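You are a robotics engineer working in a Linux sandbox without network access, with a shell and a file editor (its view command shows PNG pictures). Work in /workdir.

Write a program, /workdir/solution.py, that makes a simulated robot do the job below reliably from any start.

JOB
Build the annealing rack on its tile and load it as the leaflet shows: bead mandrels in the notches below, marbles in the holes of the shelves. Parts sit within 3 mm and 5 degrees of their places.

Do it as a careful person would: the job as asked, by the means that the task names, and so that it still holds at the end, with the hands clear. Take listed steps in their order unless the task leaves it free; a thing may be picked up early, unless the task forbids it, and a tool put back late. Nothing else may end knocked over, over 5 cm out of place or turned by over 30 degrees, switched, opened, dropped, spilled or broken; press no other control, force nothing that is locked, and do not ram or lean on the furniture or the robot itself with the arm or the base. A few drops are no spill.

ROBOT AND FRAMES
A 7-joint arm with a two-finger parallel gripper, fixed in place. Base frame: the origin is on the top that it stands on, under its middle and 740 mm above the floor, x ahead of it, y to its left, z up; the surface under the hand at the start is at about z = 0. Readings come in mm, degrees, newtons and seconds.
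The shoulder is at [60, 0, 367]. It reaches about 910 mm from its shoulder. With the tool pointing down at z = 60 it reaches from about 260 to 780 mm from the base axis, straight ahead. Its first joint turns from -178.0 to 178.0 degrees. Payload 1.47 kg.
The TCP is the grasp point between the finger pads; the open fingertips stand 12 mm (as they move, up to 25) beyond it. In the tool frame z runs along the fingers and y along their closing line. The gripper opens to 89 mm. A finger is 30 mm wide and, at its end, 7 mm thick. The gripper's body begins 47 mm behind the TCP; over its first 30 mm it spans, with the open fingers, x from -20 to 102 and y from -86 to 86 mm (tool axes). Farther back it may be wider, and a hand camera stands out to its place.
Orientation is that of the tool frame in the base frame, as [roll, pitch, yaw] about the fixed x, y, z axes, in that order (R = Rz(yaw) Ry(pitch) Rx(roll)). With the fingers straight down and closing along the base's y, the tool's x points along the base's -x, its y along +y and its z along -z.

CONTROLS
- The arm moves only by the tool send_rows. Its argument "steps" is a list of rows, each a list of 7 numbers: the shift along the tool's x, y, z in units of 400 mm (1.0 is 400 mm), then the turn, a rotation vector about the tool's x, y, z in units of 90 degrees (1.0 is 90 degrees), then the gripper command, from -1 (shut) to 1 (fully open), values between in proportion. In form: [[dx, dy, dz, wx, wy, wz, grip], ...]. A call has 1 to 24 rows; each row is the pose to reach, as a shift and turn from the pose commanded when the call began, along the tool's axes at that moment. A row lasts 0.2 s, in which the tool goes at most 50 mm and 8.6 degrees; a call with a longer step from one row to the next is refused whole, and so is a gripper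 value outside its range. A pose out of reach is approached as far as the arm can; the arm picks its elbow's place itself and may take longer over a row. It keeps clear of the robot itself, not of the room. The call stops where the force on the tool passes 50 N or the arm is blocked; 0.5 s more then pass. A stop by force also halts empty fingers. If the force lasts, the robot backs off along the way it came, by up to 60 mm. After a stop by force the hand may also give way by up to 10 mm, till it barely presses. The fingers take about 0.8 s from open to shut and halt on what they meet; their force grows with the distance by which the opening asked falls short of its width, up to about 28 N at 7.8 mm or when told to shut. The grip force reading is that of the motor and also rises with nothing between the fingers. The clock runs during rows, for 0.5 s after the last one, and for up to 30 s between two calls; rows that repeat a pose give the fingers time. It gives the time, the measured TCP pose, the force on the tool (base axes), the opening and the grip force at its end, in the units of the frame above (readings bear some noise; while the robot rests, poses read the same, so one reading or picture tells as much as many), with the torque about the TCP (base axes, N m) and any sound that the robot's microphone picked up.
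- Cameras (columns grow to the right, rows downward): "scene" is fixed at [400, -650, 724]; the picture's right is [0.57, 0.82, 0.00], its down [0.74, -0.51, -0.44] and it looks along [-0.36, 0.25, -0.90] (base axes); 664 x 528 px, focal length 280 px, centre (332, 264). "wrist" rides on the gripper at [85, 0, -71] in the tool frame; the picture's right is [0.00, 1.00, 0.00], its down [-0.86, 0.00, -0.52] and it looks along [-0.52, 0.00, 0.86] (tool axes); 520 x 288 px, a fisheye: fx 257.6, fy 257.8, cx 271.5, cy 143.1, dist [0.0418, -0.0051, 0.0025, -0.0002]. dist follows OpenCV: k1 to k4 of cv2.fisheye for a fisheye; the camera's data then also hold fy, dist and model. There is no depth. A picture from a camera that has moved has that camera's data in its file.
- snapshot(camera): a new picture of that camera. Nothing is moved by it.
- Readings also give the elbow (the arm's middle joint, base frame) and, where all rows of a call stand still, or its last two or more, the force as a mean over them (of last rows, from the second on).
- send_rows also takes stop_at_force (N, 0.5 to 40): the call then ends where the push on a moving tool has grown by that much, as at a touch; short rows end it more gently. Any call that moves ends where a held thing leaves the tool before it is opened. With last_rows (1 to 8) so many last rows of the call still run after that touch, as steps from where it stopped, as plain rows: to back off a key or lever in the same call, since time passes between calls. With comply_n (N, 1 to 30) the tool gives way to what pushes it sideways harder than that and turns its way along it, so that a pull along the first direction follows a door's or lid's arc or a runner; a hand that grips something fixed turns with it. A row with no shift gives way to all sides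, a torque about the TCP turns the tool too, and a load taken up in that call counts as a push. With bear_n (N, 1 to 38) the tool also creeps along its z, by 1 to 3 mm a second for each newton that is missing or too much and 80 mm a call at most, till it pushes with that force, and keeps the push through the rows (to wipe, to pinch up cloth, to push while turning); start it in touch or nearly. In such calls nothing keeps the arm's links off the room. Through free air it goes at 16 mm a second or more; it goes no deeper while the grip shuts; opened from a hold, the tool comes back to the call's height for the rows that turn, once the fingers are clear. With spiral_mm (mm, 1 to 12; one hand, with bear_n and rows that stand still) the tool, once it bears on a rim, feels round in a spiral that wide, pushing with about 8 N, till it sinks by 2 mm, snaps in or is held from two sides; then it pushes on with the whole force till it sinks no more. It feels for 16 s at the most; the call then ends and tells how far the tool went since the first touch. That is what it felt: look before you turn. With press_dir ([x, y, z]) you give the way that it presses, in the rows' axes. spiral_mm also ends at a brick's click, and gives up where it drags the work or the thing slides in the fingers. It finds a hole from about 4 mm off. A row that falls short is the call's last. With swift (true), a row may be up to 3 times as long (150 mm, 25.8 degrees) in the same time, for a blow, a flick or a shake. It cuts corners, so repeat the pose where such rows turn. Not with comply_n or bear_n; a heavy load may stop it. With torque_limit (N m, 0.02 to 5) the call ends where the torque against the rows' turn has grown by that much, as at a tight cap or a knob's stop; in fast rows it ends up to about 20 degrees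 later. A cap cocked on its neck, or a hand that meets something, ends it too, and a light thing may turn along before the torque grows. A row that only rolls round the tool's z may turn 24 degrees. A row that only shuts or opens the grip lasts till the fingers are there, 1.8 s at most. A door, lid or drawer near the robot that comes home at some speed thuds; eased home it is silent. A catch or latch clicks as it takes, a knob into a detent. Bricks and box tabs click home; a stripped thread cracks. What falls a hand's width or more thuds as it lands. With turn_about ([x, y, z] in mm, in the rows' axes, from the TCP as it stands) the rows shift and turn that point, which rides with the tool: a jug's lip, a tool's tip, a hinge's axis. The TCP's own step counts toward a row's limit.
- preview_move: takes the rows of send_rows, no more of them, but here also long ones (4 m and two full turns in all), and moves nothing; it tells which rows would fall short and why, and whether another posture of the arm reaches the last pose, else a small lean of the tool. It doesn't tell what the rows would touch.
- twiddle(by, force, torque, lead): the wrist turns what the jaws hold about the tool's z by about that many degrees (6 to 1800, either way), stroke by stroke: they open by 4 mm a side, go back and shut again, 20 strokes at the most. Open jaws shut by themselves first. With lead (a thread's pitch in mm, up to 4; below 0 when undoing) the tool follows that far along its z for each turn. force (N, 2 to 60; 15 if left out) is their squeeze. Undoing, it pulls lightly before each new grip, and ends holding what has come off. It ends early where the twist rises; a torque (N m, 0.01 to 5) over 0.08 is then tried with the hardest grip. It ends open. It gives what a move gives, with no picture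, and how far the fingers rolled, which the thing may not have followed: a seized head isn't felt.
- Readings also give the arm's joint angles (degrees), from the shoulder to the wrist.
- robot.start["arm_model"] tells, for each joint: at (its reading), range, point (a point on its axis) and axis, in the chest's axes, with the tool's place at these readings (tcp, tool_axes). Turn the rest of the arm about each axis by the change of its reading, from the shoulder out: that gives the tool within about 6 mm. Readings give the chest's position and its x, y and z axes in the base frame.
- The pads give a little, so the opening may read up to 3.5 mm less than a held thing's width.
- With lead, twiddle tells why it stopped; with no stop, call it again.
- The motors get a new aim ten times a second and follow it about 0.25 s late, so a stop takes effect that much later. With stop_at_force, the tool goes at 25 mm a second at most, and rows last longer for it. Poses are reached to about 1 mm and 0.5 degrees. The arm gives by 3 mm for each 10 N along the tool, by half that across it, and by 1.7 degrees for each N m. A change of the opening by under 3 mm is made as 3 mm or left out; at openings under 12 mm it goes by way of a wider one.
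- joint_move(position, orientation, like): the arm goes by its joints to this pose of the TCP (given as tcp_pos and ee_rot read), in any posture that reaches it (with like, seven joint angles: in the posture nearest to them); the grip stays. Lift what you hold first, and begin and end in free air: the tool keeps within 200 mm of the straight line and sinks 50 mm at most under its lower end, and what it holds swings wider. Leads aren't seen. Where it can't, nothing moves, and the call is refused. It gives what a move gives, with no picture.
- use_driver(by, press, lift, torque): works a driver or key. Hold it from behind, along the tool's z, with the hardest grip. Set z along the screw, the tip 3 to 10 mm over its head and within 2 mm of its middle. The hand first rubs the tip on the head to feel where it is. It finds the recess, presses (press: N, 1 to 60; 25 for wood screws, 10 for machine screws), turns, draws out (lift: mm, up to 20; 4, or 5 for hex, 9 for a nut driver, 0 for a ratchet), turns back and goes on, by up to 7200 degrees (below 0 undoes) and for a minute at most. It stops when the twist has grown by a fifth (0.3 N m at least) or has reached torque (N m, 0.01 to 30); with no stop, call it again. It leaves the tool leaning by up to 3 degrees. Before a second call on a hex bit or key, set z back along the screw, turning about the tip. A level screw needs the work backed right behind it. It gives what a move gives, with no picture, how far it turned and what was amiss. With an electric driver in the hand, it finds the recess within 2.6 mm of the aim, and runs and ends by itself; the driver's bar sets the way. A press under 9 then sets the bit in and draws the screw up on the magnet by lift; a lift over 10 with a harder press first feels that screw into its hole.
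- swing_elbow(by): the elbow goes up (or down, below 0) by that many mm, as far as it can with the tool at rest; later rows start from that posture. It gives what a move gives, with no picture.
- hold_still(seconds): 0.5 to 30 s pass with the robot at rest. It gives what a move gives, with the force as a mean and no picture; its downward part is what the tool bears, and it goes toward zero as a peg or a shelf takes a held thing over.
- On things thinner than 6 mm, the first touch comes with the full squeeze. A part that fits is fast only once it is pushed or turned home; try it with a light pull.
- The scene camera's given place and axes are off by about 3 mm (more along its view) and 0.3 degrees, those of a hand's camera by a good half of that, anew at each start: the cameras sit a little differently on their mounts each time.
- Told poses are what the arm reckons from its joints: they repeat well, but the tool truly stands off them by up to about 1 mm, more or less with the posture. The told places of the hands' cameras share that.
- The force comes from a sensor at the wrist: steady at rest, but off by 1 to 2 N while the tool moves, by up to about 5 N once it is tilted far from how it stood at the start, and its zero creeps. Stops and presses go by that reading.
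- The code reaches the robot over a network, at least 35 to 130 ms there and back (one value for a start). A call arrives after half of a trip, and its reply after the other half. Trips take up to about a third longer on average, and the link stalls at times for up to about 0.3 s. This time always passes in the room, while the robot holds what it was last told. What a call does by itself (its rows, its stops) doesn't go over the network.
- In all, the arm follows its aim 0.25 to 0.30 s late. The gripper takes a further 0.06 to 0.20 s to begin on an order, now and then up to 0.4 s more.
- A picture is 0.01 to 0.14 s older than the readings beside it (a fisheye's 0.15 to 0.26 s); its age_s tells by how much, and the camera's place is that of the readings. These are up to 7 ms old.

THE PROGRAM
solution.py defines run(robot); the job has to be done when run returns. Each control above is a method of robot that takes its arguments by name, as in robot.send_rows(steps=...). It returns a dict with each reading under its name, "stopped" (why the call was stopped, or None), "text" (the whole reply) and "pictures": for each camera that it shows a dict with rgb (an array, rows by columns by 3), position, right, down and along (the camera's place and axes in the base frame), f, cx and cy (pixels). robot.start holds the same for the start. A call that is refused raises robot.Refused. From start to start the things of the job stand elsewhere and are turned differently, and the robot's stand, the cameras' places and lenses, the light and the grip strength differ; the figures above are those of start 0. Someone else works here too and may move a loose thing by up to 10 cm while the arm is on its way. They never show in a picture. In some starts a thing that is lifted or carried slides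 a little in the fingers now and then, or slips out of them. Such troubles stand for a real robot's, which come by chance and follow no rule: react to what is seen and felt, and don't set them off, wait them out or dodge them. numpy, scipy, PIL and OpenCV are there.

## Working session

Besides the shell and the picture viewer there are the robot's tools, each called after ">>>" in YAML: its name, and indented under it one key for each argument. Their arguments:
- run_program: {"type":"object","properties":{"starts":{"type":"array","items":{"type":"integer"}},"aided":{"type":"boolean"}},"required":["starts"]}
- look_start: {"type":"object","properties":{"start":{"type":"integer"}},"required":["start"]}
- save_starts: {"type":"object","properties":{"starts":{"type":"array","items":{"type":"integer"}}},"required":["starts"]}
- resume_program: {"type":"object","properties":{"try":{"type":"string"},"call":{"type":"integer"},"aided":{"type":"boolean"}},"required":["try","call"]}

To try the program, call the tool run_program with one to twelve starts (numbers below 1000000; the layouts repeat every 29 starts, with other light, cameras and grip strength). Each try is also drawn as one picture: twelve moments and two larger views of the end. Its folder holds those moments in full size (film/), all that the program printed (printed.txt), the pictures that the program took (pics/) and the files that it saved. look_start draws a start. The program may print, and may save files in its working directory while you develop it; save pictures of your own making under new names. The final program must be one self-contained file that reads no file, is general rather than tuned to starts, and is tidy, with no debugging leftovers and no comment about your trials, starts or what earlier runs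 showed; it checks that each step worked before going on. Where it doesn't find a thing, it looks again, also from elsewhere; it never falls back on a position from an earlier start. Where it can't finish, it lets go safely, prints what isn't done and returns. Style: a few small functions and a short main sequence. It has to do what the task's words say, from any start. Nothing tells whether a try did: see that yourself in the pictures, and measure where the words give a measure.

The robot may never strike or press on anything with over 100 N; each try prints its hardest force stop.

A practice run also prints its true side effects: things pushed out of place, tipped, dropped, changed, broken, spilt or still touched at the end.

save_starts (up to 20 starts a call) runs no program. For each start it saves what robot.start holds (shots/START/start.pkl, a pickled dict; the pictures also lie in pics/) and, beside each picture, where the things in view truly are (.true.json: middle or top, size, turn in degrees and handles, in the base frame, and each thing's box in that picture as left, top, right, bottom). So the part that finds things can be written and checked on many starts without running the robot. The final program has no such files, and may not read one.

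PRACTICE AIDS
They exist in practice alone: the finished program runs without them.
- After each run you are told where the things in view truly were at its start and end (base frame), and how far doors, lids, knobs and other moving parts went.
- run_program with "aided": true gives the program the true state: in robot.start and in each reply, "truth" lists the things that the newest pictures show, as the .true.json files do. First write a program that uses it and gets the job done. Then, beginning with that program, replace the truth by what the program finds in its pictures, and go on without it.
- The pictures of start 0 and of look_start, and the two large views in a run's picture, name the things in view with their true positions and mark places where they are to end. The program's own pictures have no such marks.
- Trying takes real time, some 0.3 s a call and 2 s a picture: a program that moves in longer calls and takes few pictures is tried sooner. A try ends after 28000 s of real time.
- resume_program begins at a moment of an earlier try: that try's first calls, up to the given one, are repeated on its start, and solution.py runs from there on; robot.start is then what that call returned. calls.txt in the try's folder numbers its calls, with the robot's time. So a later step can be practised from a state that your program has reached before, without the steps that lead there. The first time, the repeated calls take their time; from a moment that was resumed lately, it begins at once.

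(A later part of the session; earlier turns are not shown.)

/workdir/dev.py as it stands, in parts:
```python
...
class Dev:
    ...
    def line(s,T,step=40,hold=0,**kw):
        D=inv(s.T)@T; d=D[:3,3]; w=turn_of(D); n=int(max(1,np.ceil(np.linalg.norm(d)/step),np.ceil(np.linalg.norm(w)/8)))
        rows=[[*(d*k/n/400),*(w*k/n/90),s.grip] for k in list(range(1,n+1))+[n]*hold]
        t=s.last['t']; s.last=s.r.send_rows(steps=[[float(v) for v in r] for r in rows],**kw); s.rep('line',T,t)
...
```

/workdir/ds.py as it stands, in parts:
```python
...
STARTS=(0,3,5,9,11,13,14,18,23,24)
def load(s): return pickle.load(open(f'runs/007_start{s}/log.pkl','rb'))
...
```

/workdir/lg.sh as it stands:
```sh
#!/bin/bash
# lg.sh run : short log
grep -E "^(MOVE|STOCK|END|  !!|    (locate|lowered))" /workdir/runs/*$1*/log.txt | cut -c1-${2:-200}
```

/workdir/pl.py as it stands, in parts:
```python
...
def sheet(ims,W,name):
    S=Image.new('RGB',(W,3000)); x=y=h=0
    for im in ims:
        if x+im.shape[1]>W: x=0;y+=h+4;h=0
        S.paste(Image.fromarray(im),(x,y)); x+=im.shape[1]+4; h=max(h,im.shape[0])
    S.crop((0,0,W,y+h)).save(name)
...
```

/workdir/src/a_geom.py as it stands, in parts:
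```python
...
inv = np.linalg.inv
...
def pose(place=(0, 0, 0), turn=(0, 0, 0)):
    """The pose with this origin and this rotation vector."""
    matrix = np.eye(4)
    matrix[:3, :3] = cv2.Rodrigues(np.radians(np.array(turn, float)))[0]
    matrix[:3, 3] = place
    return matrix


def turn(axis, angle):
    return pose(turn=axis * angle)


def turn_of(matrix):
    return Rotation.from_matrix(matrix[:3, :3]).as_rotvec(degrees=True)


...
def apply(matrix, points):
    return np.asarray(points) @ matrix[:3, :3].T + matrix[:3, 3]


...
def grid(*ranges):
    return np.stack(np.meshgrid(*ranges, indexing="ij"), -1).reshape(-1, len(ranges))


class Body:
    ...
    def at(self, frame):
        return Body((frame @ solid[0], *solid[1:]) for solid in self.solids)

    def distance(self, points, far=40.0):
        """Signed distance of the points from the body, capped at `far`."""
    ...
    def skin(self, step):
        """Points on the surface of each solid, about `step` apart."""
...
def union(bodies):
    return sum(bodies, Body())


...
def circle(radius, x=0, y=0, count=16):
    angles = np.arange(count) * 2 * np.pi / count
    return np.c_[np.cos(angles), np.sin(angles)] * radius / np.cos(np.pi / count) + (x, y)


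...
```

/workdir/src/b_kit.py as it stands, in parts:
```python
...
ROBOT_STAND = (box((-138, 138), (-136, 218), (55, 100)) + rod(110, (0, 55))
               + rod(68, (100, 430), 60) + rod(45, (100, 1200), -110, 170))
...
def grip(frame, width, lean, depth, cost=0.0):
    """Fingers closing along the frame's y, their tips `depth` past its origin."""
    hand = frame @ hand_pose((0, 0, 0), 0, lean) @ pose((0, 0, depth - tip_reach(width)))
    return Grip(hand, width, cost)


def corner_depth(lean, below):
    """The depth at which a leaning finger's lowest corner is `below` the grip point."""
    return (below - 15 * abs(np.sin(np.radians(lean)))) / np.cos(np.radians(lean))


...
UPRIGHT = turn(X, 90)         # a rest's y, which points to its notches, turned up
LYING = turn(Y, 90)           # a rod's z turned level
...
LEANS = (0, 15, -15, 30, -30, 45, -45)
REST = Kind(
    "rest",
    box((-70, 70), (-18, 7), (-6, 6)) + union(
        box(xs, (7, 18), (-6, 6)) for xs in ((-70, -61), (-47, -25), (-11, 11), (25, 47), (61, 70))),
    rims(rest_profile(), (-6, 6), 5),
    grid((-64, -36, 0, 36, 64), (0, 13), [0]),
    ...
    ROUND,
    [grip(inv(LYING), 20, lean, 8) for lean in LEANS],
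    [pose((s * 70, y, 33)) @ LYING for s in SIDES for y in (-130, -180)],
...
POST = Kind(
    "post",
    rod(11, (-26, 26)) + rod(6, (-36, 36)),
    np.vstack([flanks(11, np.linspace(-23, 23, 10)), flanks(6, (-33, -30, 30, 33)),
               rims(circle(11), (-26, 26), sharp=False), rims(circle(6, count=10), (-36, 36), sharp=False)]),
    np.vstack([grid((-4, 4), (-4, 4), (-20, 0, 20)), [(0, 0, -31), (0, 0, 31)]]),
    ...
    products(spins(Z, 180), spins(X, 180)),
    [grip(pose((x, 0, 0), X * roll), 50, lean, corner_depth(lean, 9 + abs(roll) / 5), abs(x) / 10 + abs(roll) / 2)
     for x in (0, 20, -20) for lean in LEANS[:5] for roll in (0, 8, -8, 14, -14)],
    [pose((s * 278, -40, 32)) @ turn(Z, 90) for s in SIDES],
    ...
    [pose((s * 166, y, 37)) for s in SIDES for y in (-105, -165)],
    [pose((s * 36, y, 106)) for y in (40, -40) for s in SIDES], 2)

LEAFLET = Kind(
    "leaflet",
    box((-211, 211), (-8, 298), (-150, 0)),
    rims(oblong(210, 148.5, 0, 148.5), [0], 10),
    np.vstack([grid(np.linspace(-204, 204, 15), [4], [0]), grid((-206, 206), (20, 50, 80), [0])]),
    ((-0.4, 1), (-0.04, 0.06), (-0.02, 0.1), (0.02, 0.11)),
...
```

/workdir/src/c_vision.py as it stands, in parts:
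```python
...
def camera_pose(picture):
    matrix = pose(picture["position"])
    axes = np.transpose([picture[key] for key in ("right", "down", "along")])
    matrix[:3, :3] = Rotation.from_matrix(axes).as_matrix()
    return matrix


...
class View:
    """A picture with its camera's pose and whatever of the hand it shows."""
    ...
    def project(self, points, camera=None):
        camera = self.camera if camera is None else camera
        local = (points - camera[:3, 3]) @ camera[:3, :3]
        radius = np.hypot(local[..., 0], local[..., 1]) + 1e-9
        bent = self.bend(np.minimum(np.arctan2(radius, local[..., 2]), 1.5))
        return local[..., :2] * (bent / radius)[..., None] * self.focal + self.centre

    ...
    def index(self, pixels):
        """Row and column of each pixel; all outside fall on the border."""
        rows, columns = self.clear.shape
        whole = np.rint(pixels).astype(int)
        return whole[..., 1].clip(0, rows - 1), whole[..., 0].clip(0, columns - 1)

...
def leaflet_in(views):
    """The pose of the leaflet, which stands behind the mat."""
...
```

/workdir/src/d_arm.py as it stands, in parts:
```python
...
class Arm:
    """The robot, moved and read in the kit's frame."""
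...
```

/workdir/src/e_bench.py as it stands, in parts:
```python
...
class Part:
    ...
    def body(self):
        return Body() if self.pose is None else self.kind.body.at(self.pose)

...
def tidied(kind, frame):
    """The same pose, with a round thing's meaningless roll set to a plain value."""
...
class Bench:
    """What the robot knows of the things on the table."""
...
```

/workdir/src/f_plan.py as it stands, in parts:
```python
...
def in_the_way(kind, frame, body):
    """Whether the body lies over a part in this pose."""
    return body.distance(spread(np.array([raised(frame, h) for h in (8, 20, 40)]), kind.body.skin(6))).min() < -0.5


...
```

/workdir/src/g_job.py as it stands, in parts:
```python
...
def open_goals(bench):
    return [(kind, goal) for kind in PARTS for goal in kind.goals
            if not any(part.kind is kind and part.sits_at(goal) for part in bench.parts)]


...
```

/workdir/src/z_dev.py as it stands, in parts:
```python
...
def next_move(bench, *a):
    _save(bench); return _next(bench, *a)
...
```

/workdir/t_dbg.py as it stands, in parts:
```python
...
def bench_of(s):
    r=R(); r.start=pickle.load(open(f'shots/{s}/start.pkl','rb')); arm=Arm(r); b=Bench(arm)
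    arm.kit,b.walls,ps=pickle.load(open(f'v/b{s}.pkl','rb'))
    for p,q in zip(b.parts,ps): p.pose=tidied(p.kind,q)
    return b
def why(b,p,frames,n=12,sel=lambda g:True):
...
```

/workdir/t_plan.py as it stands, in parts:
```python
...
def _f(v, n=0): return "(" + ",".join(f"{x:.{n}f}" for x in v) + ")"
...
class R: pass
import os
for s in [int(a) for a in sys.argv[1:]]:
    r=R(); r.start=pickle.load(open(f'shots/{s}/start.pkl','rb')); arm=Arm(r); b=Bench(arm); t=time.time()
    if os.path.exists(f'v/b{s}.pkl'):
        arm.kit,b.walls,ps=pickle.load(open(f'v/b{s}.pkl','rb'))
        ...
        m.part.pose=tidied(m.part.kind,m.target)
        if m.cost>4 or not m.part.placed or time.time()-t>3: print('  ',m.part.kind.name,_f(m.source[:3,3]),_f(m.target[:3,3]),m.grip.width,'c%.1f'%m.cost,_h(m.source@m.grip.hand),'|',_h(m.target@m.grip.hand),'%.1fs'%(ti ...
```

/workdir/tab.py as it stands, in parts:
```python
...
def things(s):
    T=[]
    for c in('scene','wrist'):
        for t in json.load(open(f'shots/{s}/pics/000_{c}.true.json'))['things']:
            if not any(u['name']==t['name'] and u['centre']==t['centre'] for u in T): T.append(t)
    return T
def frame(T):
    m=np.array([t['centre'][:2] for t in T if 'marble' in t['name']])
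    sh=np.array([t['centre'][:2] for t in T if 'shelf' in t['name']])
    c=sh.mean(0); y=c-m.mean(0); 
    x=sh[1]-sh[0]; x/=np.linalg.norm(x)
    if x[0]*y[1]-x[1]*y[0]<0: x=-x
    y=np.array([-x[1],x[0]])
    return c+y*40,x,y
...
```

```bash
cd /workdir && cp solution.py v/sol_015.py; ./lg.sh 015 170
```

```text
MOVE post (-136,-21,50) -> (-91,40,56) w 22 cost 0.0 (-135.9,-21.0,76.3)hd-150 ln0 (-91.0,40.0,82.3)hd180 ln0 cpu 0
    locate post (-136.5,-20.8,50.2) d (-0.7,0.2,0.2) (0.3,-0.9,-0.7) score 0.55 shot 0
    locate-held post (-90.3,39.9,81.7) d (0.2,0.1,-0.1) (0.2,-0.8,0.0) score 0.49 shot 1
    lowered 0.4 F (0.7,0.8,4.3)
    locate post (-90.9,40.5,55.7) d (0.1,0.5,-0.3) (0.0,-0.8,0.2) score 0.53 shot 2
MOVE post (70,-148,50) -> (91,40,56) w 22 cost 0.0 (69.8,-147.9,76.3)hd-135 ln0 (91.0,40.0,82.3)hd180 ln0 cpu 1
    locate post (69.2,-148.6,50.0) d (-0.6,-0.6,-0.0) (0.4,-0.8,-0.1) score 0.69 shot 3
    locate-held post (90.7,40.0,82.3) d (0.2,0.1,0.1) (-0.0,-1.0,0.0) score 0.46 shot 4
    lowered -0.2 F (1.0,0.6,6.1)
    locate post (90.1,40.6,56.2) d (-0.9,0.6,0.2) (-0.3,-0.2,-0.0) score 0.62 shot 5
MOVE post (174,-36,50) -> (-91,-40,56) w 22 cost 0.0 (174.1,-36.1,76.3)hd-135 ln-0 (-91.0,-40.0,82.3)hd180 ln0 cpu 2
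    locate post (173.8,-35.6,50.1) d (-0.3,0.5,0.1) (0.5,-0.8,0.2) score 0.76 shot 6
    locate-held post (-90.7,-39.9,82.2) d (0.2,0.0,0.0) (-0.1,-1.0,-0.0) score 0.37 shot 7
    lowered 0.2 F (1.6,0.7,4.5)
    locate post (-91.1,-40.1,55.9) d (-0.1,-0.1,-0.1) (-0.3,-0.9,0.0) score 0.52 shot 8
MOVE post (27,137,11) -> (70,-148,50) w 22 cost 24.6 (27.7,124.6,31.9)hd92 ln30 (70.0,-168.9,62.1)hd-90 ln-60 cpu 5
    locate post (27.5,136.5,10.5) d (0.3,-0.1,-0.5) (1.8,0.1,-0.1) score 0.71 shot 9
    locate-held post (69.8,-147.4,75.8) d (-0.1,0.4,-0.5) (-1.0,-0.1,0.1) score 0.58 shot 10
    lowered -1.5 F (0.2,-1.0,4.5)
    locate post (69.4,-147.7,50.1) d (-0.6,0.3,0.1) (0.8,-0.2,-0.1) score 0.42 shot 11
MOVE post (69,-148,50) -> (91,-40,56) w 22 cost 0.0 (69.4,-147.7,76.3)hd-135 ln0 (91.0,-40.0,82.3)hd180 ln0 cpu 6
    locate post (69.4,-148.5,50.1) d (0.0,-0.9,0.1) (0.4,-0.7,-0.1) score 0.74 shot 12
    locate-held post (91.2,-39.7,82.1) d (0.2,0.1,-0.0) (0.1,-1.1,0.0) score 0.53 shot 13
    lowered 0.3 F (0.5,0.0,4.6)
    locate post (90.3,-39.3,56.1) d (-0.7,0.7,0.1) (0.3,0.0,-0.0) score 0.58 shot 14
MOVE shelf (-278,-40,32) -> (0,40,88) w 50 cost 0.2 (-277.9,-40.0,45.9)hd-90 ln-0 (-0.0,40.0,101.9)hd180 ln0 cpu 7
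    locate shelf (-278.2,-40.6,32.6) d (-0.3,-0.6,0.6) (-0.3,0.0,-0.1) score 0.85 shot 15
    locate-held shelf (0.1,40.7,115.1) d (0.1,0.5,0.7) (-0.1,0.0,-0.1) score 0.81 shot 16
    lowered 0.9 F (0.9,-0.4,2.6)
    locate shelf (-1.0,39.8,89.0) d (-1.0,-0.2,1.0) (0.4,0.4,-0.1) score 0.82 shot 17
MOVE shelf (278,-40,32) -> (0,-40,88) w 50 cost 1.5 (278.2,-44.6,49.0)hd-90 ln-15 (-4.6,-40.0,105.0)hd180 ln-15 cpu 8
    locate shelf (278.1,-41.0,32.6) d (-0.1,-0.9,0.6) (-0.3,0.7,-0.0) score 0.85 shot 18
    locate-held shelf (-0.2,-39.8,114.6) d (-0.0,0.2,0.4) (0.1,0.1,-0.2) score 0.79 shot 19
    lowered 0.7 F (2.1,0.3,4.9)
    locate shelf (-1.1,-40.8,88.8) d (-1.1,-0.8,0.8) (-0.2,0.3,-0.1) score 0.84 shot 20
MOVE marble (166,-105,37) -> (-36,40,106) w 28 cost 1.3 (166.3,-104.8,54.0)hd-90 ln0 (-36.0,40.0,123.0)hd-150 ln0 cpu 9
    locate marble (166.0,-104.5,36.6) d (-0.3,0.4,-0.4) (-0.2,0.0,-0.0) score 0.69 shot 21
    locate-held marble (-35.7,39.3,124.3) d (-0.0,0.1,0.6) (0.1,-0.1,0.0) score 0.69 shot 22
    lowered -0.0 F (1.2,-0.7,3.9)
    locate marble (-37.3,40.5,105.5) d (-1.3,0.5,-0.5) (0.1,0.1,-0.2) score 0.47 shot 23
MOVE marble (166,-165,37) -> (36,40,106) w 28 cost 1.3 (166.5,-165.3,54.0)hd-90 ln0 (36.0,40.0,123.0)hd-150 ln0 cpu 10
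    locate marble (166.3,-164.4,36.8) d (-0.1,0.9,-0.2) (-0.0,0.2,-0.4) score 0.62 shot 24
    locate-held marble (35.4,40.0,124.3) d (-0.0,0.0,0.2) (-0.0,0.0,0.0) score 0.70 shot 25
    lowered -0.2 F (1.4,-0.8,4.6)
    locate marble (34.9,40.4,105.5) d (-1.1,0.4,-0.5) (0.1,0.1,-0.1) score 0.51 shot 26
MOVE marble (-166,-105,37) -> (-36,-40,106) w 28 cost 1.3 (-166.0,-104.7,54.0)hd-90 ln0 (-36.0,-40.0,123.0)hd-150 ln0 cpu 10
    locate marble (-166.3,-104.4,36.8) d (-0.3,0.3,-0.2) (-0.0,0.2,-0.5) score 0.70 shot 27
    locate-held marble (-36.3,-40.2,124.1) d (-0.0,0.0,0.1) (0.0,0.0,0.0) score 0.56 shot 28
    lowered -0.3 F (1.5,-0.8,4.2)
    locate marble (-37.2,-41.5,106.0) d (-1.2,-1.5,0.0) (-0.0,0.0,-0.0) score 0.48 shot 29
MOVE marble (-167,-165,37) -> (36,-40,106) w 28 cost 1.4 (-166.7,-165.0,54.0)hd-90 ln0 (36.0,-40.0,123.0)hd-135 ln0 cpu 11
    locate marble (-166.2,-164.5,36.9) d (0.5,0.5,-0.1) (-0.0,0.1,0.2) score 0.64 shot 30
    locate-held marble (35.7,-39.8,123.8) d (-0.0,-0.0,-0.3) (-0.1,0.1,-0.0) score 0.55 shot 31
    lowered -0.6 F (1.4,-0.5,4.4)
    locate marble (35.9,-40.7,106.0) d (-0.1,-0.7,-0.0) (0.1,0.0,-0.0) score 0.52 shot 32
END cpu 12
```

View /workdir/runs/015_start18/film.png

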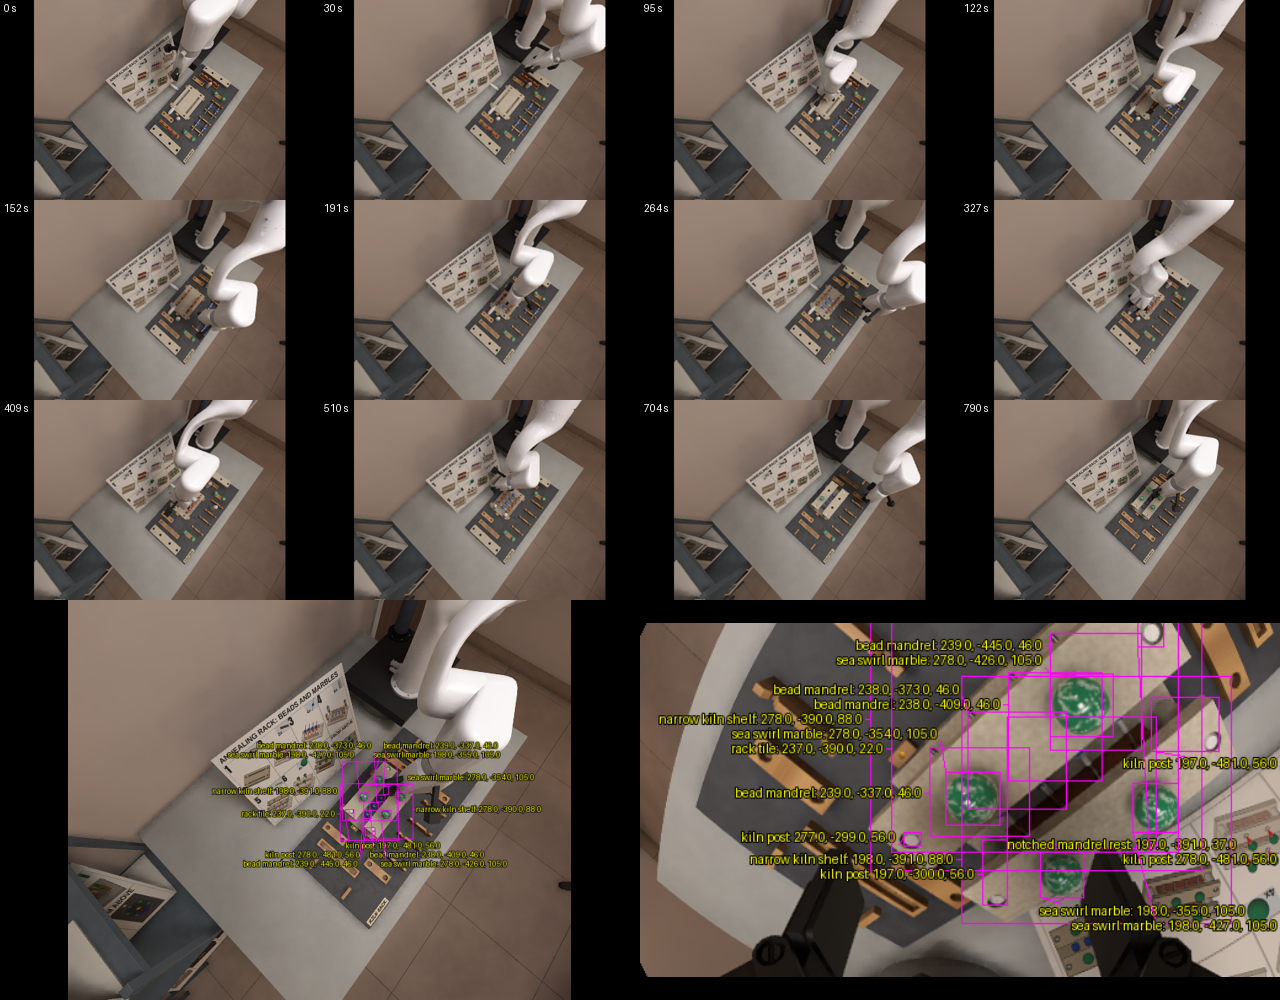

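```bash
cd /workdir && python - <<'E'
s=open('src/b_kit.py').read()
s=s.replace("(s * 36, y, 106)","(s * 36, y, 105.3)")
s=s.replace("[grip(inv(LYING), 20, lean, 8) for lean in LEANS]","[grip(inv(LYING), 20, lean, corner_depth(lean, below), (12 - below) / 2) for lean in LEANS for below in (12, 7)]")
s=s.replace("corner_depth(lean, 9 + abs(roll) / 5), abs(x) / 10 + abs(roll) / 2)\n     for x in (0, 20, -20) for lean in LEANS[:5] for roll in (0, 8, -8, 14, -14)]",
 "corner_depth(lean, below), abs(x) / 10 + abs(roll) / 2 + (13 - below) / 3)\n     for x in (0, 20, -20) for lean in LEANS[:5] for roll, below in ((0, 13), (0, 4), (8, 11), (-8, 11), (14, 12), (-14, 12))]")
open('src/b_kit.py','w').write(s)
E
export OMP_NUM_THREADS=1 OPENBLAS_NUM_THREADS=1; (python t_plan.py 0 3 5 9 11 > a.txt 2>&1 &  python t_plan.py 13 14 18 23 24 > b.txt 2>&1; wait); cat a.txt b.txt | cut -c1-140; cat tab.py
```

```text
S 0 0s []
   mandrel (70,-180,33) (-18,0,46) 20 c4.0 hd-1 ln13 ro-6 | hd-90 ln15 ro0 0.2s
   mandrel (-70,-130,33) (18,0,46) 20 c4.1 hd-1 ln14 ro-5 | hd-90 ln15 ro0 0.2s
   mandrel (-70,-180,33) (54,0,46) 20 c4.1 hd-1 ln-14 ro5 | hd-90 ln-15 ro0 0.1s
   post (-33,137,11) (-224,-162,50) 22 c19.9 hd99 ln35 ro0 | hd-75 ln-55 ro0 3.2s
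  !! no post can be taken
S 3 0s []
  !! no rest can be taken
S 5 0s []
  !! no rest can be taken
S 9 0s []
   mandrel (70,-180,33) (-18,0,46) 20 c4.0 hd-178 ln-12 ro-7 | hd-90 ln-15 ro0 0.3s
   mandrel (-70,-130,33) (18,0,46) 20 c4.1 hd-178 ln-14 ro-6 | hd-90 ln-15 ro0 0.2s
   mandrel (-71,-180,33) (54,0,46) 20 c4.3 hd178 ln14 ro-7 | hd-90 ln15 ro0 0.1s
   post (161,136,21) (70,-148,50) 22 c15.5 hd-89 ln6 ro0 | hd-75 ln-60 ro-0 1.2s
   shelf (-278,-40,32) (0,-40,88) 50 c8.0 hd-88 ln15 ro8 | hd-178 ln15 ro8 0.1s
S 11 0s []
   mandrel (69,-180,33) (54,0,46) 20 c4.0 hd178 ln-11 ro7 | hd-90 ln-15 ro0 0.1s
   post (100,137,11) (-70,-148,50) 22 c23.0 hd-88 ln-25 ro0 | hd-165 ln65 ro0 1.2s
   shelf (-278,-40,32) (0,-40,88) 50 c14.2 hd-85 ln30 ro8 | hd-175 ln30 ro8 0.4s
   marble (-167,-165,37) (36,-40,105) 28 c4.2 hd154 ln15 ro-0 | hd-150 ln0 ro0 0.2s
S 13 0s []
   mandrel (70,-180,33) (-18,0,46) 20 c4.1 hd178 ln-12 ro7 | hd-90 ln-15 ro0 0.6s
   mandrel (-70,-180,33) (18,0,46) 20 c4.5 hd-178 ln15 ro7 | hd-90 ln15 ro0 0.5s
   mandrel (-70,-130,34) (54,0,46) 20 c10.0 hd174 ln-9 ro24 | hd-90 ln-15 ro0 0.3s
   post (88,145,11) (70,-148,50) 22 c24.1 hd-86 ln-25 ro0 | hd-120 ln65 ro0 3.0s
  !! no post can be taken
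S 14 0s []
   mandrel (-70,-130,33) (-18,0,46) 20 c4.0 hd-178 ln-13 ro-6 | hd-90 ln-15 ro0 0.3s
   mandrel (-70,-180,33) (18,0,46) 20 c4.1 hd178 ln13 ro-6 | hd-90 ln15 ro0 0.2s
   mandrel (69,-180,33) (54,0,46) 20 c4.1 hd-178 ln-12 ro-7 | hd-90 ln-15 ro0 0.1s
   post (-248,-190,50) (91,40,56) 22 c5.7 hd-150 ln30 ro0 | hd-150 ln30 ro0 0.2s
   post (186,135,11) (-70,-148,50) 22 c18.3 hd-106 ln-25 ro0 | hd-165 ln65 ro0 1.5s
   post (-129,180,11) (-70,-148,50) 22 c21.7 hd-176 ln-25 ro0 | hd-165 ln65 ro0 1.1s
   shelf (-278,-40,32) (0,-40,88) 50 c15.6 hd95 ln-30 ro-8 | hd5 ln-30 ro-8 0.5s
S 18 0s []
   mandrel (-70,-180,33) (18,0,46) 20 c4.0 hd178 ln14 ro-6 | hd-90 ln15 ro0 0.2s
   mandrel (70,-180,33) (54,0,46) 20 c4.1 hd-178 ln-12 ro-7 | hd-90 ln-15 ro0 0.1s
   post (-118,41,36) (70,-148,50) 22 c6.9 hd-180 ln26 ro0 | hd-135 ln-35 ro0 1.1s
   post (27,137,11) (224,-162,50) 22 c23.4 hd92 ln30 ro0 | hd-105 ln-60 ro-0 1.8s
S 23 0s []
   post (-18,146,11) (70,-148,50) 22 c19.5 hd87 ln30 ro0 | hd-75 ln-60 ro-0 1.6s
S 24 0s []
   mandrel (70,-180,33) (-18,0,46) 20 c4.0 hd2 ln12 ro7 | hd-90 ln15 ro0 0.3s
   mandrel (-70,-180,33) (18,0,46) 20 c4.3 hd-2 ln14 ro-7 | hd-90 ln15 ro0 0.2s
   mandrel (-70,-130,33) (54,0,46) 20 c4.5 hd-2 ln-15 ro7 | hd-90 ln-15 ro0 0.1s
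   post (-140,151,11) (-224,-162,50) 22 c18.2 hd-86 ln-30 ro0 | hd-15 ln60 ro0 1.5s
import json,numpy as np,pickle,sys
def things(s):
    T=[]
    for c in('scene','wrist'):
        for t in json.load(open(f'shots/{s}/pics/000_{c}.true.json'))['things']:
            if not any(u['name']==t['name'] and u['centre']==t['centre'] for u in T): T.append(t)
    return T
def frame(T):
    m=np.array([t['centre'][:2] for t in T if 'marble' in t['name']])
    sh=np.array([t['centre'][:2] for t in T if 'shelf' in t['name']])
    c=sh.mean(0); y=c-m.mean(0); 
    x=sh[1]-sh[0]; x/=np.linalg.norm(x)
    if x[0]*y[1]-x[1]*y[0]<0: x=-x
    y=np.array([-x[1],x[0]])
    return c+y*40,x,y
if __name__=='__main__':
  for s in range(35):
    T=things(s); o,x,y=frame(T); a=np.degrees(np.arctan2(x[1],x[0]))
    d=pickle.load(open(f'shots/{s}/start.pkl','rb'))
    L=lambda p:(round(float((np.array(p[:2])-o)@x)),round(float((np.array(p[:2])-o)@y)),round(float(p[2])))
    print(f"S{s} o={o.round()} a={a:.1f} base={L([0,0,0])[:2]} tcp={L(d['tcp_pos'])} yaw={(d['ee_rot'][2]-a+180)%360-180:.0f} cam={L(d['pictures']['scene']['position'])} n={len(T)}")
    if s<29:
      print('    ',' '.join(f"{t['name'].split()[-1][0].upper()}{L(t['centre'])}y{(t['yaw']-a+180)%360-180:.0f}t{t['tilt']}" for t in T if 'post' in t['name'] or 'rest' in t['name']))
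    if s in(0,1,5): print('    ',[(t['name'].split()[-1],L(t['centre'])) for t in T if not('post' in t['name'] or 'rest' in t['name'])])
```

```bash
cd /workdir && python - <<'E'
s=open('src/b_kit.py').read()
s=s.replace("[grip(inv(LYING), 20, lean, corner_depth(lean, below), (12 - below) / 2) for lean in LEANS for below in (12, 7)]","[grip(inv(LYING), 20, lean, 8.5) for lean in LEANS]")
open('src/b_kit.py','w').write(s)
from tab import *
for s in range(29):
    T=things(s); o,x,y=frame(T); a=np.degrees(np.arctan2(x[1],x[0]))
    L=lambda p:(round(float((np.array(p[:2])-o)@x)),round(float((np.array(p[:2])-o)@y)),round(float(p[2])))
    print(f"S{s} b{L([0,0,0])[:2]}",' '.join(f"{t['name'].split()[-1][0].upper()}{L(t['centre'])}"+(f"y{(t['yaw']-a+180)%360-180:.0f}t{t['tilt']}" if t['tilt'] else '') for t in T if 'post' in t['name'] or 'rest' in t['name'] and abs(abs(L(t['centre'])[0])-216)+abs(L(t['centre'])[1]+20)>3).replace(', ',','))
E
```

```text
S0 b(-360, 287) P(-33,136,11)y-171t90 P(25,136,16)y7t77 P(-166,65,54) P(204,124,11)y-78t90
S1 b(440, 287) P(-131,-218,50) P(133,-24,50) P(-250,-178,50) P(29,142,11)y5t90
S2 b(441, 236) P(75,97,50) P(164,-203,50) P(-141,149,11)y-177t90 P(181,-38,50)
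S3 b(340, 287) R(120,12,29)y-91t55 P(53,94,50) P(211,84,50) P(-204,80,50) P(168,-23,28)y-95t82
S4 b(490, 237) P(-194,-216,50) P(169,-49,50) P(-148,-21,50) P(-57,94,50)
S5 b(441, 236) R(128,-248,6)y-176t90 P(39,148,11)y-4t90 P(-64,145,11)y179t90 P(136,46,50) P(226,-210,50)
S6 b(490, 237) P(-162,-41,50) P(146,-39,50) P(-96,137,11)y165t90 P(254,147,11)y0t90
S7 b(390, 287) R(-39,108,18) P(-178,-213,50) P(160,-59,50) P(-215,-153,50) P(167,65,54)
S8 b(440, 287) P(-137,-21,50) P(99,97,50) P(-220,86,50) P(201,-219,25)y0t90
S9 b(490, 237) R(-196,41,32) R(294,-164,32) P(-154,-42,50) P(161,135,20)y-149t67 P(-222,-191,50) P(139,43,50)
S10 b(440, 287) P(-151,-53,50) P(133,71,50) P(-64,99,50) P(226,80,50)
S11 b(490, 287) R(-73,-218,32) P(-170,-21,50) P(138,-6,50) P(-216,-47,53) P(100,135,11)y-178t90
S12 b(440, 287) R(-84,-234,18) P(-139,12,50) P(242,149,11)y-4t90 P(-226,-146,25)y1t90 P(228,-183,50)
S13 b(441, 236) R(-257,-194,32) P(88,145,11)y4t90 P(150,111,36) P(-79,-93,50) P(252,146,11)y178t90
S14 b(490, 287) P(-214,-147,50) P(-129,178,11)y94t90 P(-247,-191,50) P(186,135,11)y-15t90
S15 b(440, 287) P(-100,141,11)y6t90 P(209,96,50) P(-70,-217,50) P(-45,89,50)
S16 b(390, 237) P(-228,90,50) P(-14,-218,50) P(-245,-177,50) P(223,160,11)y-172t90
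S17 b(490, 187) P(-278,-185,50) P(135,89,50) P(-166,-55,50) P(5,95,50)
S18 b(390, 237) P(-136,-21,50) P(174,-36,50) P(-118,41,35)y85t63 P(27,136,11)y-178t89
S19 b(390, 237) P(-180,-63,50) P(62,134,21)y36t62 P(-209,-184,50) P(138,-30,50)
S20 b(490, 237) P(154,-26,50) P(206,143,11)y-178t90 P(-89,138,11)y-1t90 P(91,-91,50)
S21 b(440, 287) P(-141,-22,50) P(205,88,50) P(-48,143,11)y-171t90 P(172,-32,50)
S22 b(440, 287) P(-279,-180,50) P(264,96,50) P(-166,145,11)y1t90 P(48,112,36)
S23 b(440, 287) P(-209,-237,36) P(250,92,50) P(-111,99,50) P(-18,147,11)y177t90
S24 b(-460, 187) R(-205,-173,32) P(-207,9,47)y-121t40 P(140,-52,50) P(-140,151,11)y-177t90 P(258,-193,50)
S25 b(440, 287) P(-225,143,11)y132t90 P(205,95,50) P(76,143,11)y0t90 P(131,-26,50)
S26 b(440, 287) P(-216,-214,50) P(217,-194,50) P(130,-62,50) P(201,84,50)
S27 b(440, 287) P(-220,97,50) P(-1,147,11)y4t90 P(-145,99,50) P(225,81,50)
S28 b(390, 237) P(57,-216,50) P(144,-53,50) P(-148,90,50) P(194,92,50)
```

```bash
cd /workdir && cat > mkb.py <<'E'
# benches from the truth for the layouts without a survey
src=open('t_plan.py').read(); exec(src[:src.index('for s in [int')])
import tab
for s in [int(a) for a in sys.argv[1:]]:
    if os.path.exists(f'v/b{s}.pkl'): continue
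    T=tab.things(s); o,x,y=tab.frame(T); a=np.degrees(np.arctan2(x[1],x[0]))
    r=R(); r.start=pickle.load(open(f'shots/{s}/start.pkl','rb')); arm=Arm(r); b=Bench(arm); arm.kit=pose((*o,0),Z*a)
    V=[View(p,inv(arm.kit)@camera_pose(p)) for p in [r.start['pictures']['scene']]]
    t=grid(np.linspace(-70,70,8),(-20,0,20),[30.]); w=np.median(V[0].tones[V[0].index(V[0].project(t))],0)
    V=[View(p,inv(arm.kit)@camera_pose(p),white=w) for p in [r.start['pictures']['scene']]]
    lf,sh=leaflet_in(V)
    for kind,n in ((REST,'rest'),(POST,'post')):
        for p,t in zip([p for p in b.parts if p.kind is kind],[t for t in T if n in t['name']]):
            p.pose=tidied(kind,pose(apply(inv(arm.kit),t['centre']),Z*(t['yaw']-a))@turn(X,t['tilt'])@(UPRIGHT if kind is REST else pose()))
    print(s,'%.2f'%sh,None if lf is None else (_f(lf[:3,3]),_f(turn_of(lf))))
    b.walls=(LEAFLET.body.at(lf) if sh>.3 else LEAFLET.body.at(pose((0,180,6),X*60)))+ROBOT_STAND.at(inv(arm.kit))
    pickle.dump((arm.kit,b.walls,[p.pose for p in b.parts]),open(f'v/b{s}.pkl','wb'))
E
export OMP_NUM_THREADS=1 OPENBLAS_NUM_THREADS=1; (python mkb.py `seq 0 14` > a.txt 2>&1 &  python mkb.py `seq 15 28` > b.txt 2>&1; wait); cat a.txt b.txt | cut -c1-140
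python - <<'E'
src=open('t_plan.py').read(); exec(src[:src.index('for s in [int')])
for s in STARTS:
    k,w,ps=pickle.load(open(f'v/b{s}.pkl','rb')); f=w.solids[0][0]@pose((0,-145,75)); print(s,_f(f[:3,3]),_f(turn_of(f)),end=' | ')
E
```

```text
1 0.77 ('(0,187,7)', '(60,7,11)')
2 0.79 ('(-117,185,3)', '(60,-4,-9)')
4 0.81 ('(29,147,13)', '(60,-3,-3)')
6 0.82 ('(-4,187,14)', '(59,6,10)')
7 0.88 ('(3,185,5)', '(60,3,4)')
8 0.94 ('(6,164,10)', '(60,-5,-9)')
10 0.72 ('(-11,173,10)', '(60,2,3)')
12 0.93 ('(33,168,14)', '(60,3,5)')
15 0.89 ('(63,157,-1)', '(60,-2,-4)')
16 0.89 ('(-15,207,-1)', '(60,-5,-10)')
17 0.69 ('(-89,133,10)', '(60,0,-0)')
19 0.83 ('(1,147,11)', '(60,-0,1)')
20 0.92 ('(6,176,1)', '(60,3,4)')
21 0.74 ('(-95,196,2)', '(60,0,1)')
22 0.94 ('(-35,195,14)', '(60,-1,-2)')
25 0.75 ('(-65,172,12)', '(60,2,2)')
26 0.75 ('(-28,190,3)', '(59,11,16)')
27 0.94 ('(38,176,12)', '(60,-4,-7)')
28 0.80 ('(-59,183,10)', '(60,-0,-1)')
0 (91,156,5) (60,-3,-6) | 3 (-102,175,7) (60,4,6) | 5 (-49,182,7) (60,1,2) | 9 (28,154,6) (60,1,1) | 11 (107,171,6) (60,-3,-5) | 13 (25,193,7) (60,-6,-10) | 14 (-63,191,6) (60,-6,-11) | 18 (-67,181,7) (60,-3,-5) | 23 (-71,184,6) (60,5,8) | 24 (88,179,6) (60,-2,-4) | 
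```

```bash
cd /workdir; sed -i 's/if m.cost>4 or/if m.cost>6 or/' t_plan.py; export OMP_NUM_THREADS=1 OPENBLAS_NUM_THREADS=1; (python t_plan.py 1 2 4 6 7 8 10 12 15 16 > a.txt 2>&1 &  python t_plan.py 17 19 20 21 22 25 26 27 28 > b.txt 2>&1; wait); cat a.txt b.txt | cut -c1-140
```

```text
S 1 0s []
   post (29,142,11) (70,-148,50) 22 c20.5 hd95 ln30 ro0 | hd-75 ln-60 ro-0 1.5s
S 2 0s []
   post (-141,149,11) (-70,-148,50) 22 c18.7 hd-87 ln-30 ro0 | hd-165 ln60 ro0 1.6s
S 4 0s []
   shelf (-278,-40,32) (0,-40,88) 50 c8.0 hd-88 ln15 ro8 | hd-178 ln15 ro8 0.1s
S 6 0s []
   post (-96,137,11) (-70,-148,50) 22 c22.9 hd-105 ln-25 ro0 | hd180 ln65 ro0 1.5s
   post (254,147,11) (70,-148,50) 22 c17.2 hd-90 ln35 ro0 | hd-90 ln-55 ro0 1.0s
  !! no shelf can be taken
S 7 0s []
S 8 0s []
   post (201,-219,25) (-224,-162,50) 22 c13.5 hd-90 ln-45 ro0 | hd-150 ln45 ro0 0.5s
   shelf (-278,-40,32) (0,-40,88) 50 c10.0 hd-88 ln15 ro8 | hd-178 ln15 ro8 0.3s
S 10 0s []
S 12 0s []
   post (242,149,11) (-70,-148,50) 22 c19.6 hd-94 ln-25 ro0 | hd-165 ln65 ro0 1.4s
  !! no post can be taken
S 15 0s []
   mandrel (-70,-180,33) (54,0,46) 20 c11.1 hd-180 ln-0 ro-30 | hd-90 ln-0 ro0 0.1s
  !! no post can be taken
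S 16 0s []
  !! no post can be taken
S 17 0s []
   shelf (-278,-40,32) (0,-40,88) 50 c8.0 hd-88 ln15 ro8 | hd-178 ln15 ro8 0.2s
S 19 0s []
   post (62,134,21) (-70,-148,50) 22 c7.8 hd126 ln27 ro0 | hd-135 ln-35 ro0 2.7s
S 20 0s []
   mandrel (70,-130,33) (54,0,46) 20 c9.2 hd176 ln-14 ro15 | hd-90 ln-15 ro0 0.2s
   post (206,143,11) (70,-148,50) 22 c16.9 hd92 ln35 ro0 | hd-90 ln-55 ro0 0.8s
   post (-89,138,11) (-70,-148,50) 22 c23.5 hd-91 ln-25 ro0 | hd-165 ln65 ro0 1.2s
  !! no shelf can be taken
S 21 0s []
  !! no post can be taken
S 22 0s []
   post (-166,145,11) (70,-148,50) 22 c18.0 hd91 ln35 ro0 | hd-75 ln-55 ro0 1.0s
S 25 0s []
  !! no post can be taken
S 26 0s []
S 27 0s []
   post (-1,147,11) (70,-148,50) 22 c17.6 hd94 ln35 ro-0 | hd-75 ln-55 ro0 1.3s
S 28 0s []
   mandrel (70,-180,33) (54,0,46) 20 c11.4 hd-180 ln-0 ro-30 | hd-90 ln-0 ro0 0.1s
```

```bash
cd /workdir && cat > t_why.py <<'E'
src=open('t_dbg.py').read(); exec(src[:src.index("if __name__")])
def stuck(s):
    b=bench_of(s)
    for i in range(30):
        if not open_goals(b): return b,None
        try: m=next_move(b,*open_goals(b)[0])
        except Trouble as e: return b,open_goals(b)[0]
        m.part.pose=tidied(m.part.kind,m.target)
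if __name__=='__main__':
  for s in map(int,sys.argv[2:]):
    b,g=stuck(s)
    if g is None: print('S',s,'ok'); continue
    print('S',s,'base',_f(inv(b.arm.kit)[:3,3]),g[0].name)
    for p in b.parts:
        if p.kind is g[0] and not p.placed:
            print('  ',_f(p.pose[:3,3]),_f(p.pose[:3,2],2),'wall %.1f'%b.walls.distance(apply(p.pose,p.kind.body.skin(4))).min(), 'covered',in_the_way(p.kind,p.pose,union(o.body for o in b.parts if o is not p)))
            why(b,p,p.pose@np.array(p.kind.symmetries),int(sys.argv[1]),lambda g:g.cost>=1 or p.kind is not POST)
E
export OMP_NUM_THREADS=1 OPENBLAS_NUM_THREADS=1; (python t_why.py 3 0 12 13 15 > a.txt 2>&1 &  python t_why.py 3 16 21 25 > b.txt 2>&1; wait); cat a.txt b.txt | cut -c1-140
```

```text
S 0 base (-360,287,-0) post
   (205,125,11) (-0.97,-0.22,0.00) wall -0.4 covered False
   c1.0 w22 (205,125,28) hd13 ln-0 ro0 (-8.2,-11.6) (-18,42,-0,112,-0,26,-31) True True
   c1.7 w22 (210,126,31) hd13 ln-15 ro0 (-7.8,-17.5) (-14,49,-1,96,-8,49,-22) True True
   c1.7 w22 (200,124,31) hd13 ln15 ro0 (-4.6,-3.8) (-26,39,9,123,26,6,-58) True True
   (25,137,17) (-0.04,0.97,0.24) wall -1.1 covered False
   c1.1 w22 (25,138,37) hd-88 ln1 ro0 (10.0,20.0) (-24,23,-1,150,-5,6,68) True True
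   c1.6 w22 (25,138,37) hd92 ln-1 ro0 (10.0,-18.8) (-24,23,-1,150,-5,6,-112) True True
   c1.7 w22 (25,133,33) hd-88 ln-14 ro0 (5.4,18.4) (-32,26,4,142,28,21,32) True True
S 12 base (440,287,0) post
   (-226,-146,25) (0.02,-1.00,0.00) wall 40.0 covered False
   c1.1 w22 (-226,-146,42) hd-89 ln0 ro0 (-0.3,16.3) None False False
   c1.7 w22 (-226,-146,42) hd91 ln-0 ro0 (-0.3,16.3) None False False
   c1.8 w22 (-225,-151,45) hd-89 ln-15 ro0 (0.7,15.5) None False False
S 13 base (440,237,0) post
   (252,146,11) (0.04,1.00,0.00) wall 6.1 covered False
   c1.1 w22 (252,146,28) hd-93 ln-0 ro0 (-5.1,2.9) (-54,21,9,163,-143,5,55) True False
   c1.7 w22 (252,146,28) hd87 ln0 ro0 (-5.1,-10.4) (1,21,-9,163,143,5,-13) True False
   c1.8 w22 (252,141,31) hd-93 ln-15 ro0 (-2.8,15.1) (-25,15,-4,169,-90,13,19) True False
S 15 base (440,287,0) post
   (-100,141,11) (0.10,-0.99,0.00) wall -3.9 covered False
   c1.2 w22 (-100,141,28) hd-84 ln0 ro0 (2.8,-0.9) (-33,39,0,118,0,23,-84) True True
   c1.4 w22 (-100,141,28) hd96 ln-0 ro0 (2.8,-16.6) (-33,39,-0,118,-0,23,96) True True
   c1.9 w22 (-99,136,31) hd-84 ln-15 ro0 (2.8,-3.2) (-25,41,-4,114,-24,31,-58) True True
S 16 base (390,237,0) post
   (223,160,11) (-0.14,0.99,0.00) wall 12.5 covered False
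   c1.2 w22 (223,160,28) hd-82 ln-0 ro0 (1.7,-21.8) (-109,22,7,161,-139,4,28) True False
   c1.5 w22 (223,160,28) hd98 ln0 ro0 (1.7,-21.8) (-59,22,-7,161,139,4,-32) True False
   c1.8 w22 (224,155,31) hd-82 ln-15 ro0 (0.4,-22.1) (-81,16,-3,168,-106,15,14) True False
S 21 base (440,287,0) post
   (-48,143,11) (-0.16,0.99,0.00) wall 17.2 covered False
   c1.2 w22 (-48,143,28) hd-81 ln-0 ro0 (2.8,20.0) (19,34,-0,130,-0,16,-80) True True
   c1.4 w22 (-48,143,28) hd99 ln0 ro0 (2.8,5.1) (19,34,0,130,0,16,99) True True
   c1.9 w22 (-47,138,31) hd-81 ln-15 ro0 (2.8,11.7) (27,35,-4,125,-28,26,-49) True True
S 25 base (440,287,0) post
   (-225,143,11) (0.74,0.67,0.00) wall -6.6 covered False
   c1.0 w22 (-225,143,28) hd-138 ln-0 ro0 (-7.3,-6.1) (-83,65,-0,67,-0,48,-35) True True
   c1.7 w22 (-229,139,31) hd-138 ln-15 ro0 (-5.2,6.0) None False False
   c1.7 w22 (-221,147,31) hd-138 ln15 ro0 (-7.5,-15.9) (-87,57,3,86,15,26,-50) True True
   (76,143,11) (0.00,-1.00,0.00) wall -4.2 covered False
   c1.1 w22 (76,143,28) hd-90 ln0 ro0 (2.8,-0.3) (-77,27,0,146,0,7,-77) True True
   c1.6 w22 (76,143,28) hd90 ln-0 ro0 (2.8,-15.4) (-77,27,-0,146,0,7,103) True True
   c1.8 w22 (76,138,31) hd-90 ln-15 ro0 (2.8,-5.5) (-68,28,-5,140,-36,20,-38) True True
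```

```bash
cd /workdir && python - <<'E'
src=open('t_dbg.py').read(); exec(src[:src.index("if __name__")])
# top view of the table for a few layouts, from the scene picture
from pl import sheet
ims=[]
for s in (0,24,3,7,16,6,13,5,19):
    b=bench_of(s); p=b.arm.robot.start['pictures']['scene']; v=View(p,inv(b.arm.kit)@camera_pose(p))
    xs,ys=np.meshgrid(np.arange(-780,780,3.),np.arange(480,-360,-3.))
    im=cv2.remap(p['rgb'],np.float32(v.project(np.dstack([xs,ys,0*xs]))),None,cv2.INTER_LINEAR); im=(255*(im/255.)**.75).astype(np.uint8)
    for x in range(-700,701,100): cv2.line(im,((x+780)//3,270),((x+780)//3,280),(255,255,0),1)
    bx,by=inv(b.arm.kit)[:2,3]; cv2.circle(im,(int(bx+780)//3,int(480-by)//3),4,(255,0,0),-1); cv2.putText(im,str(s),(5,20),0,.6,(255,255,0),2); ims.append(im)
sheet(ims,1580,'v/a.png')
E
```

```text
(no output)
```

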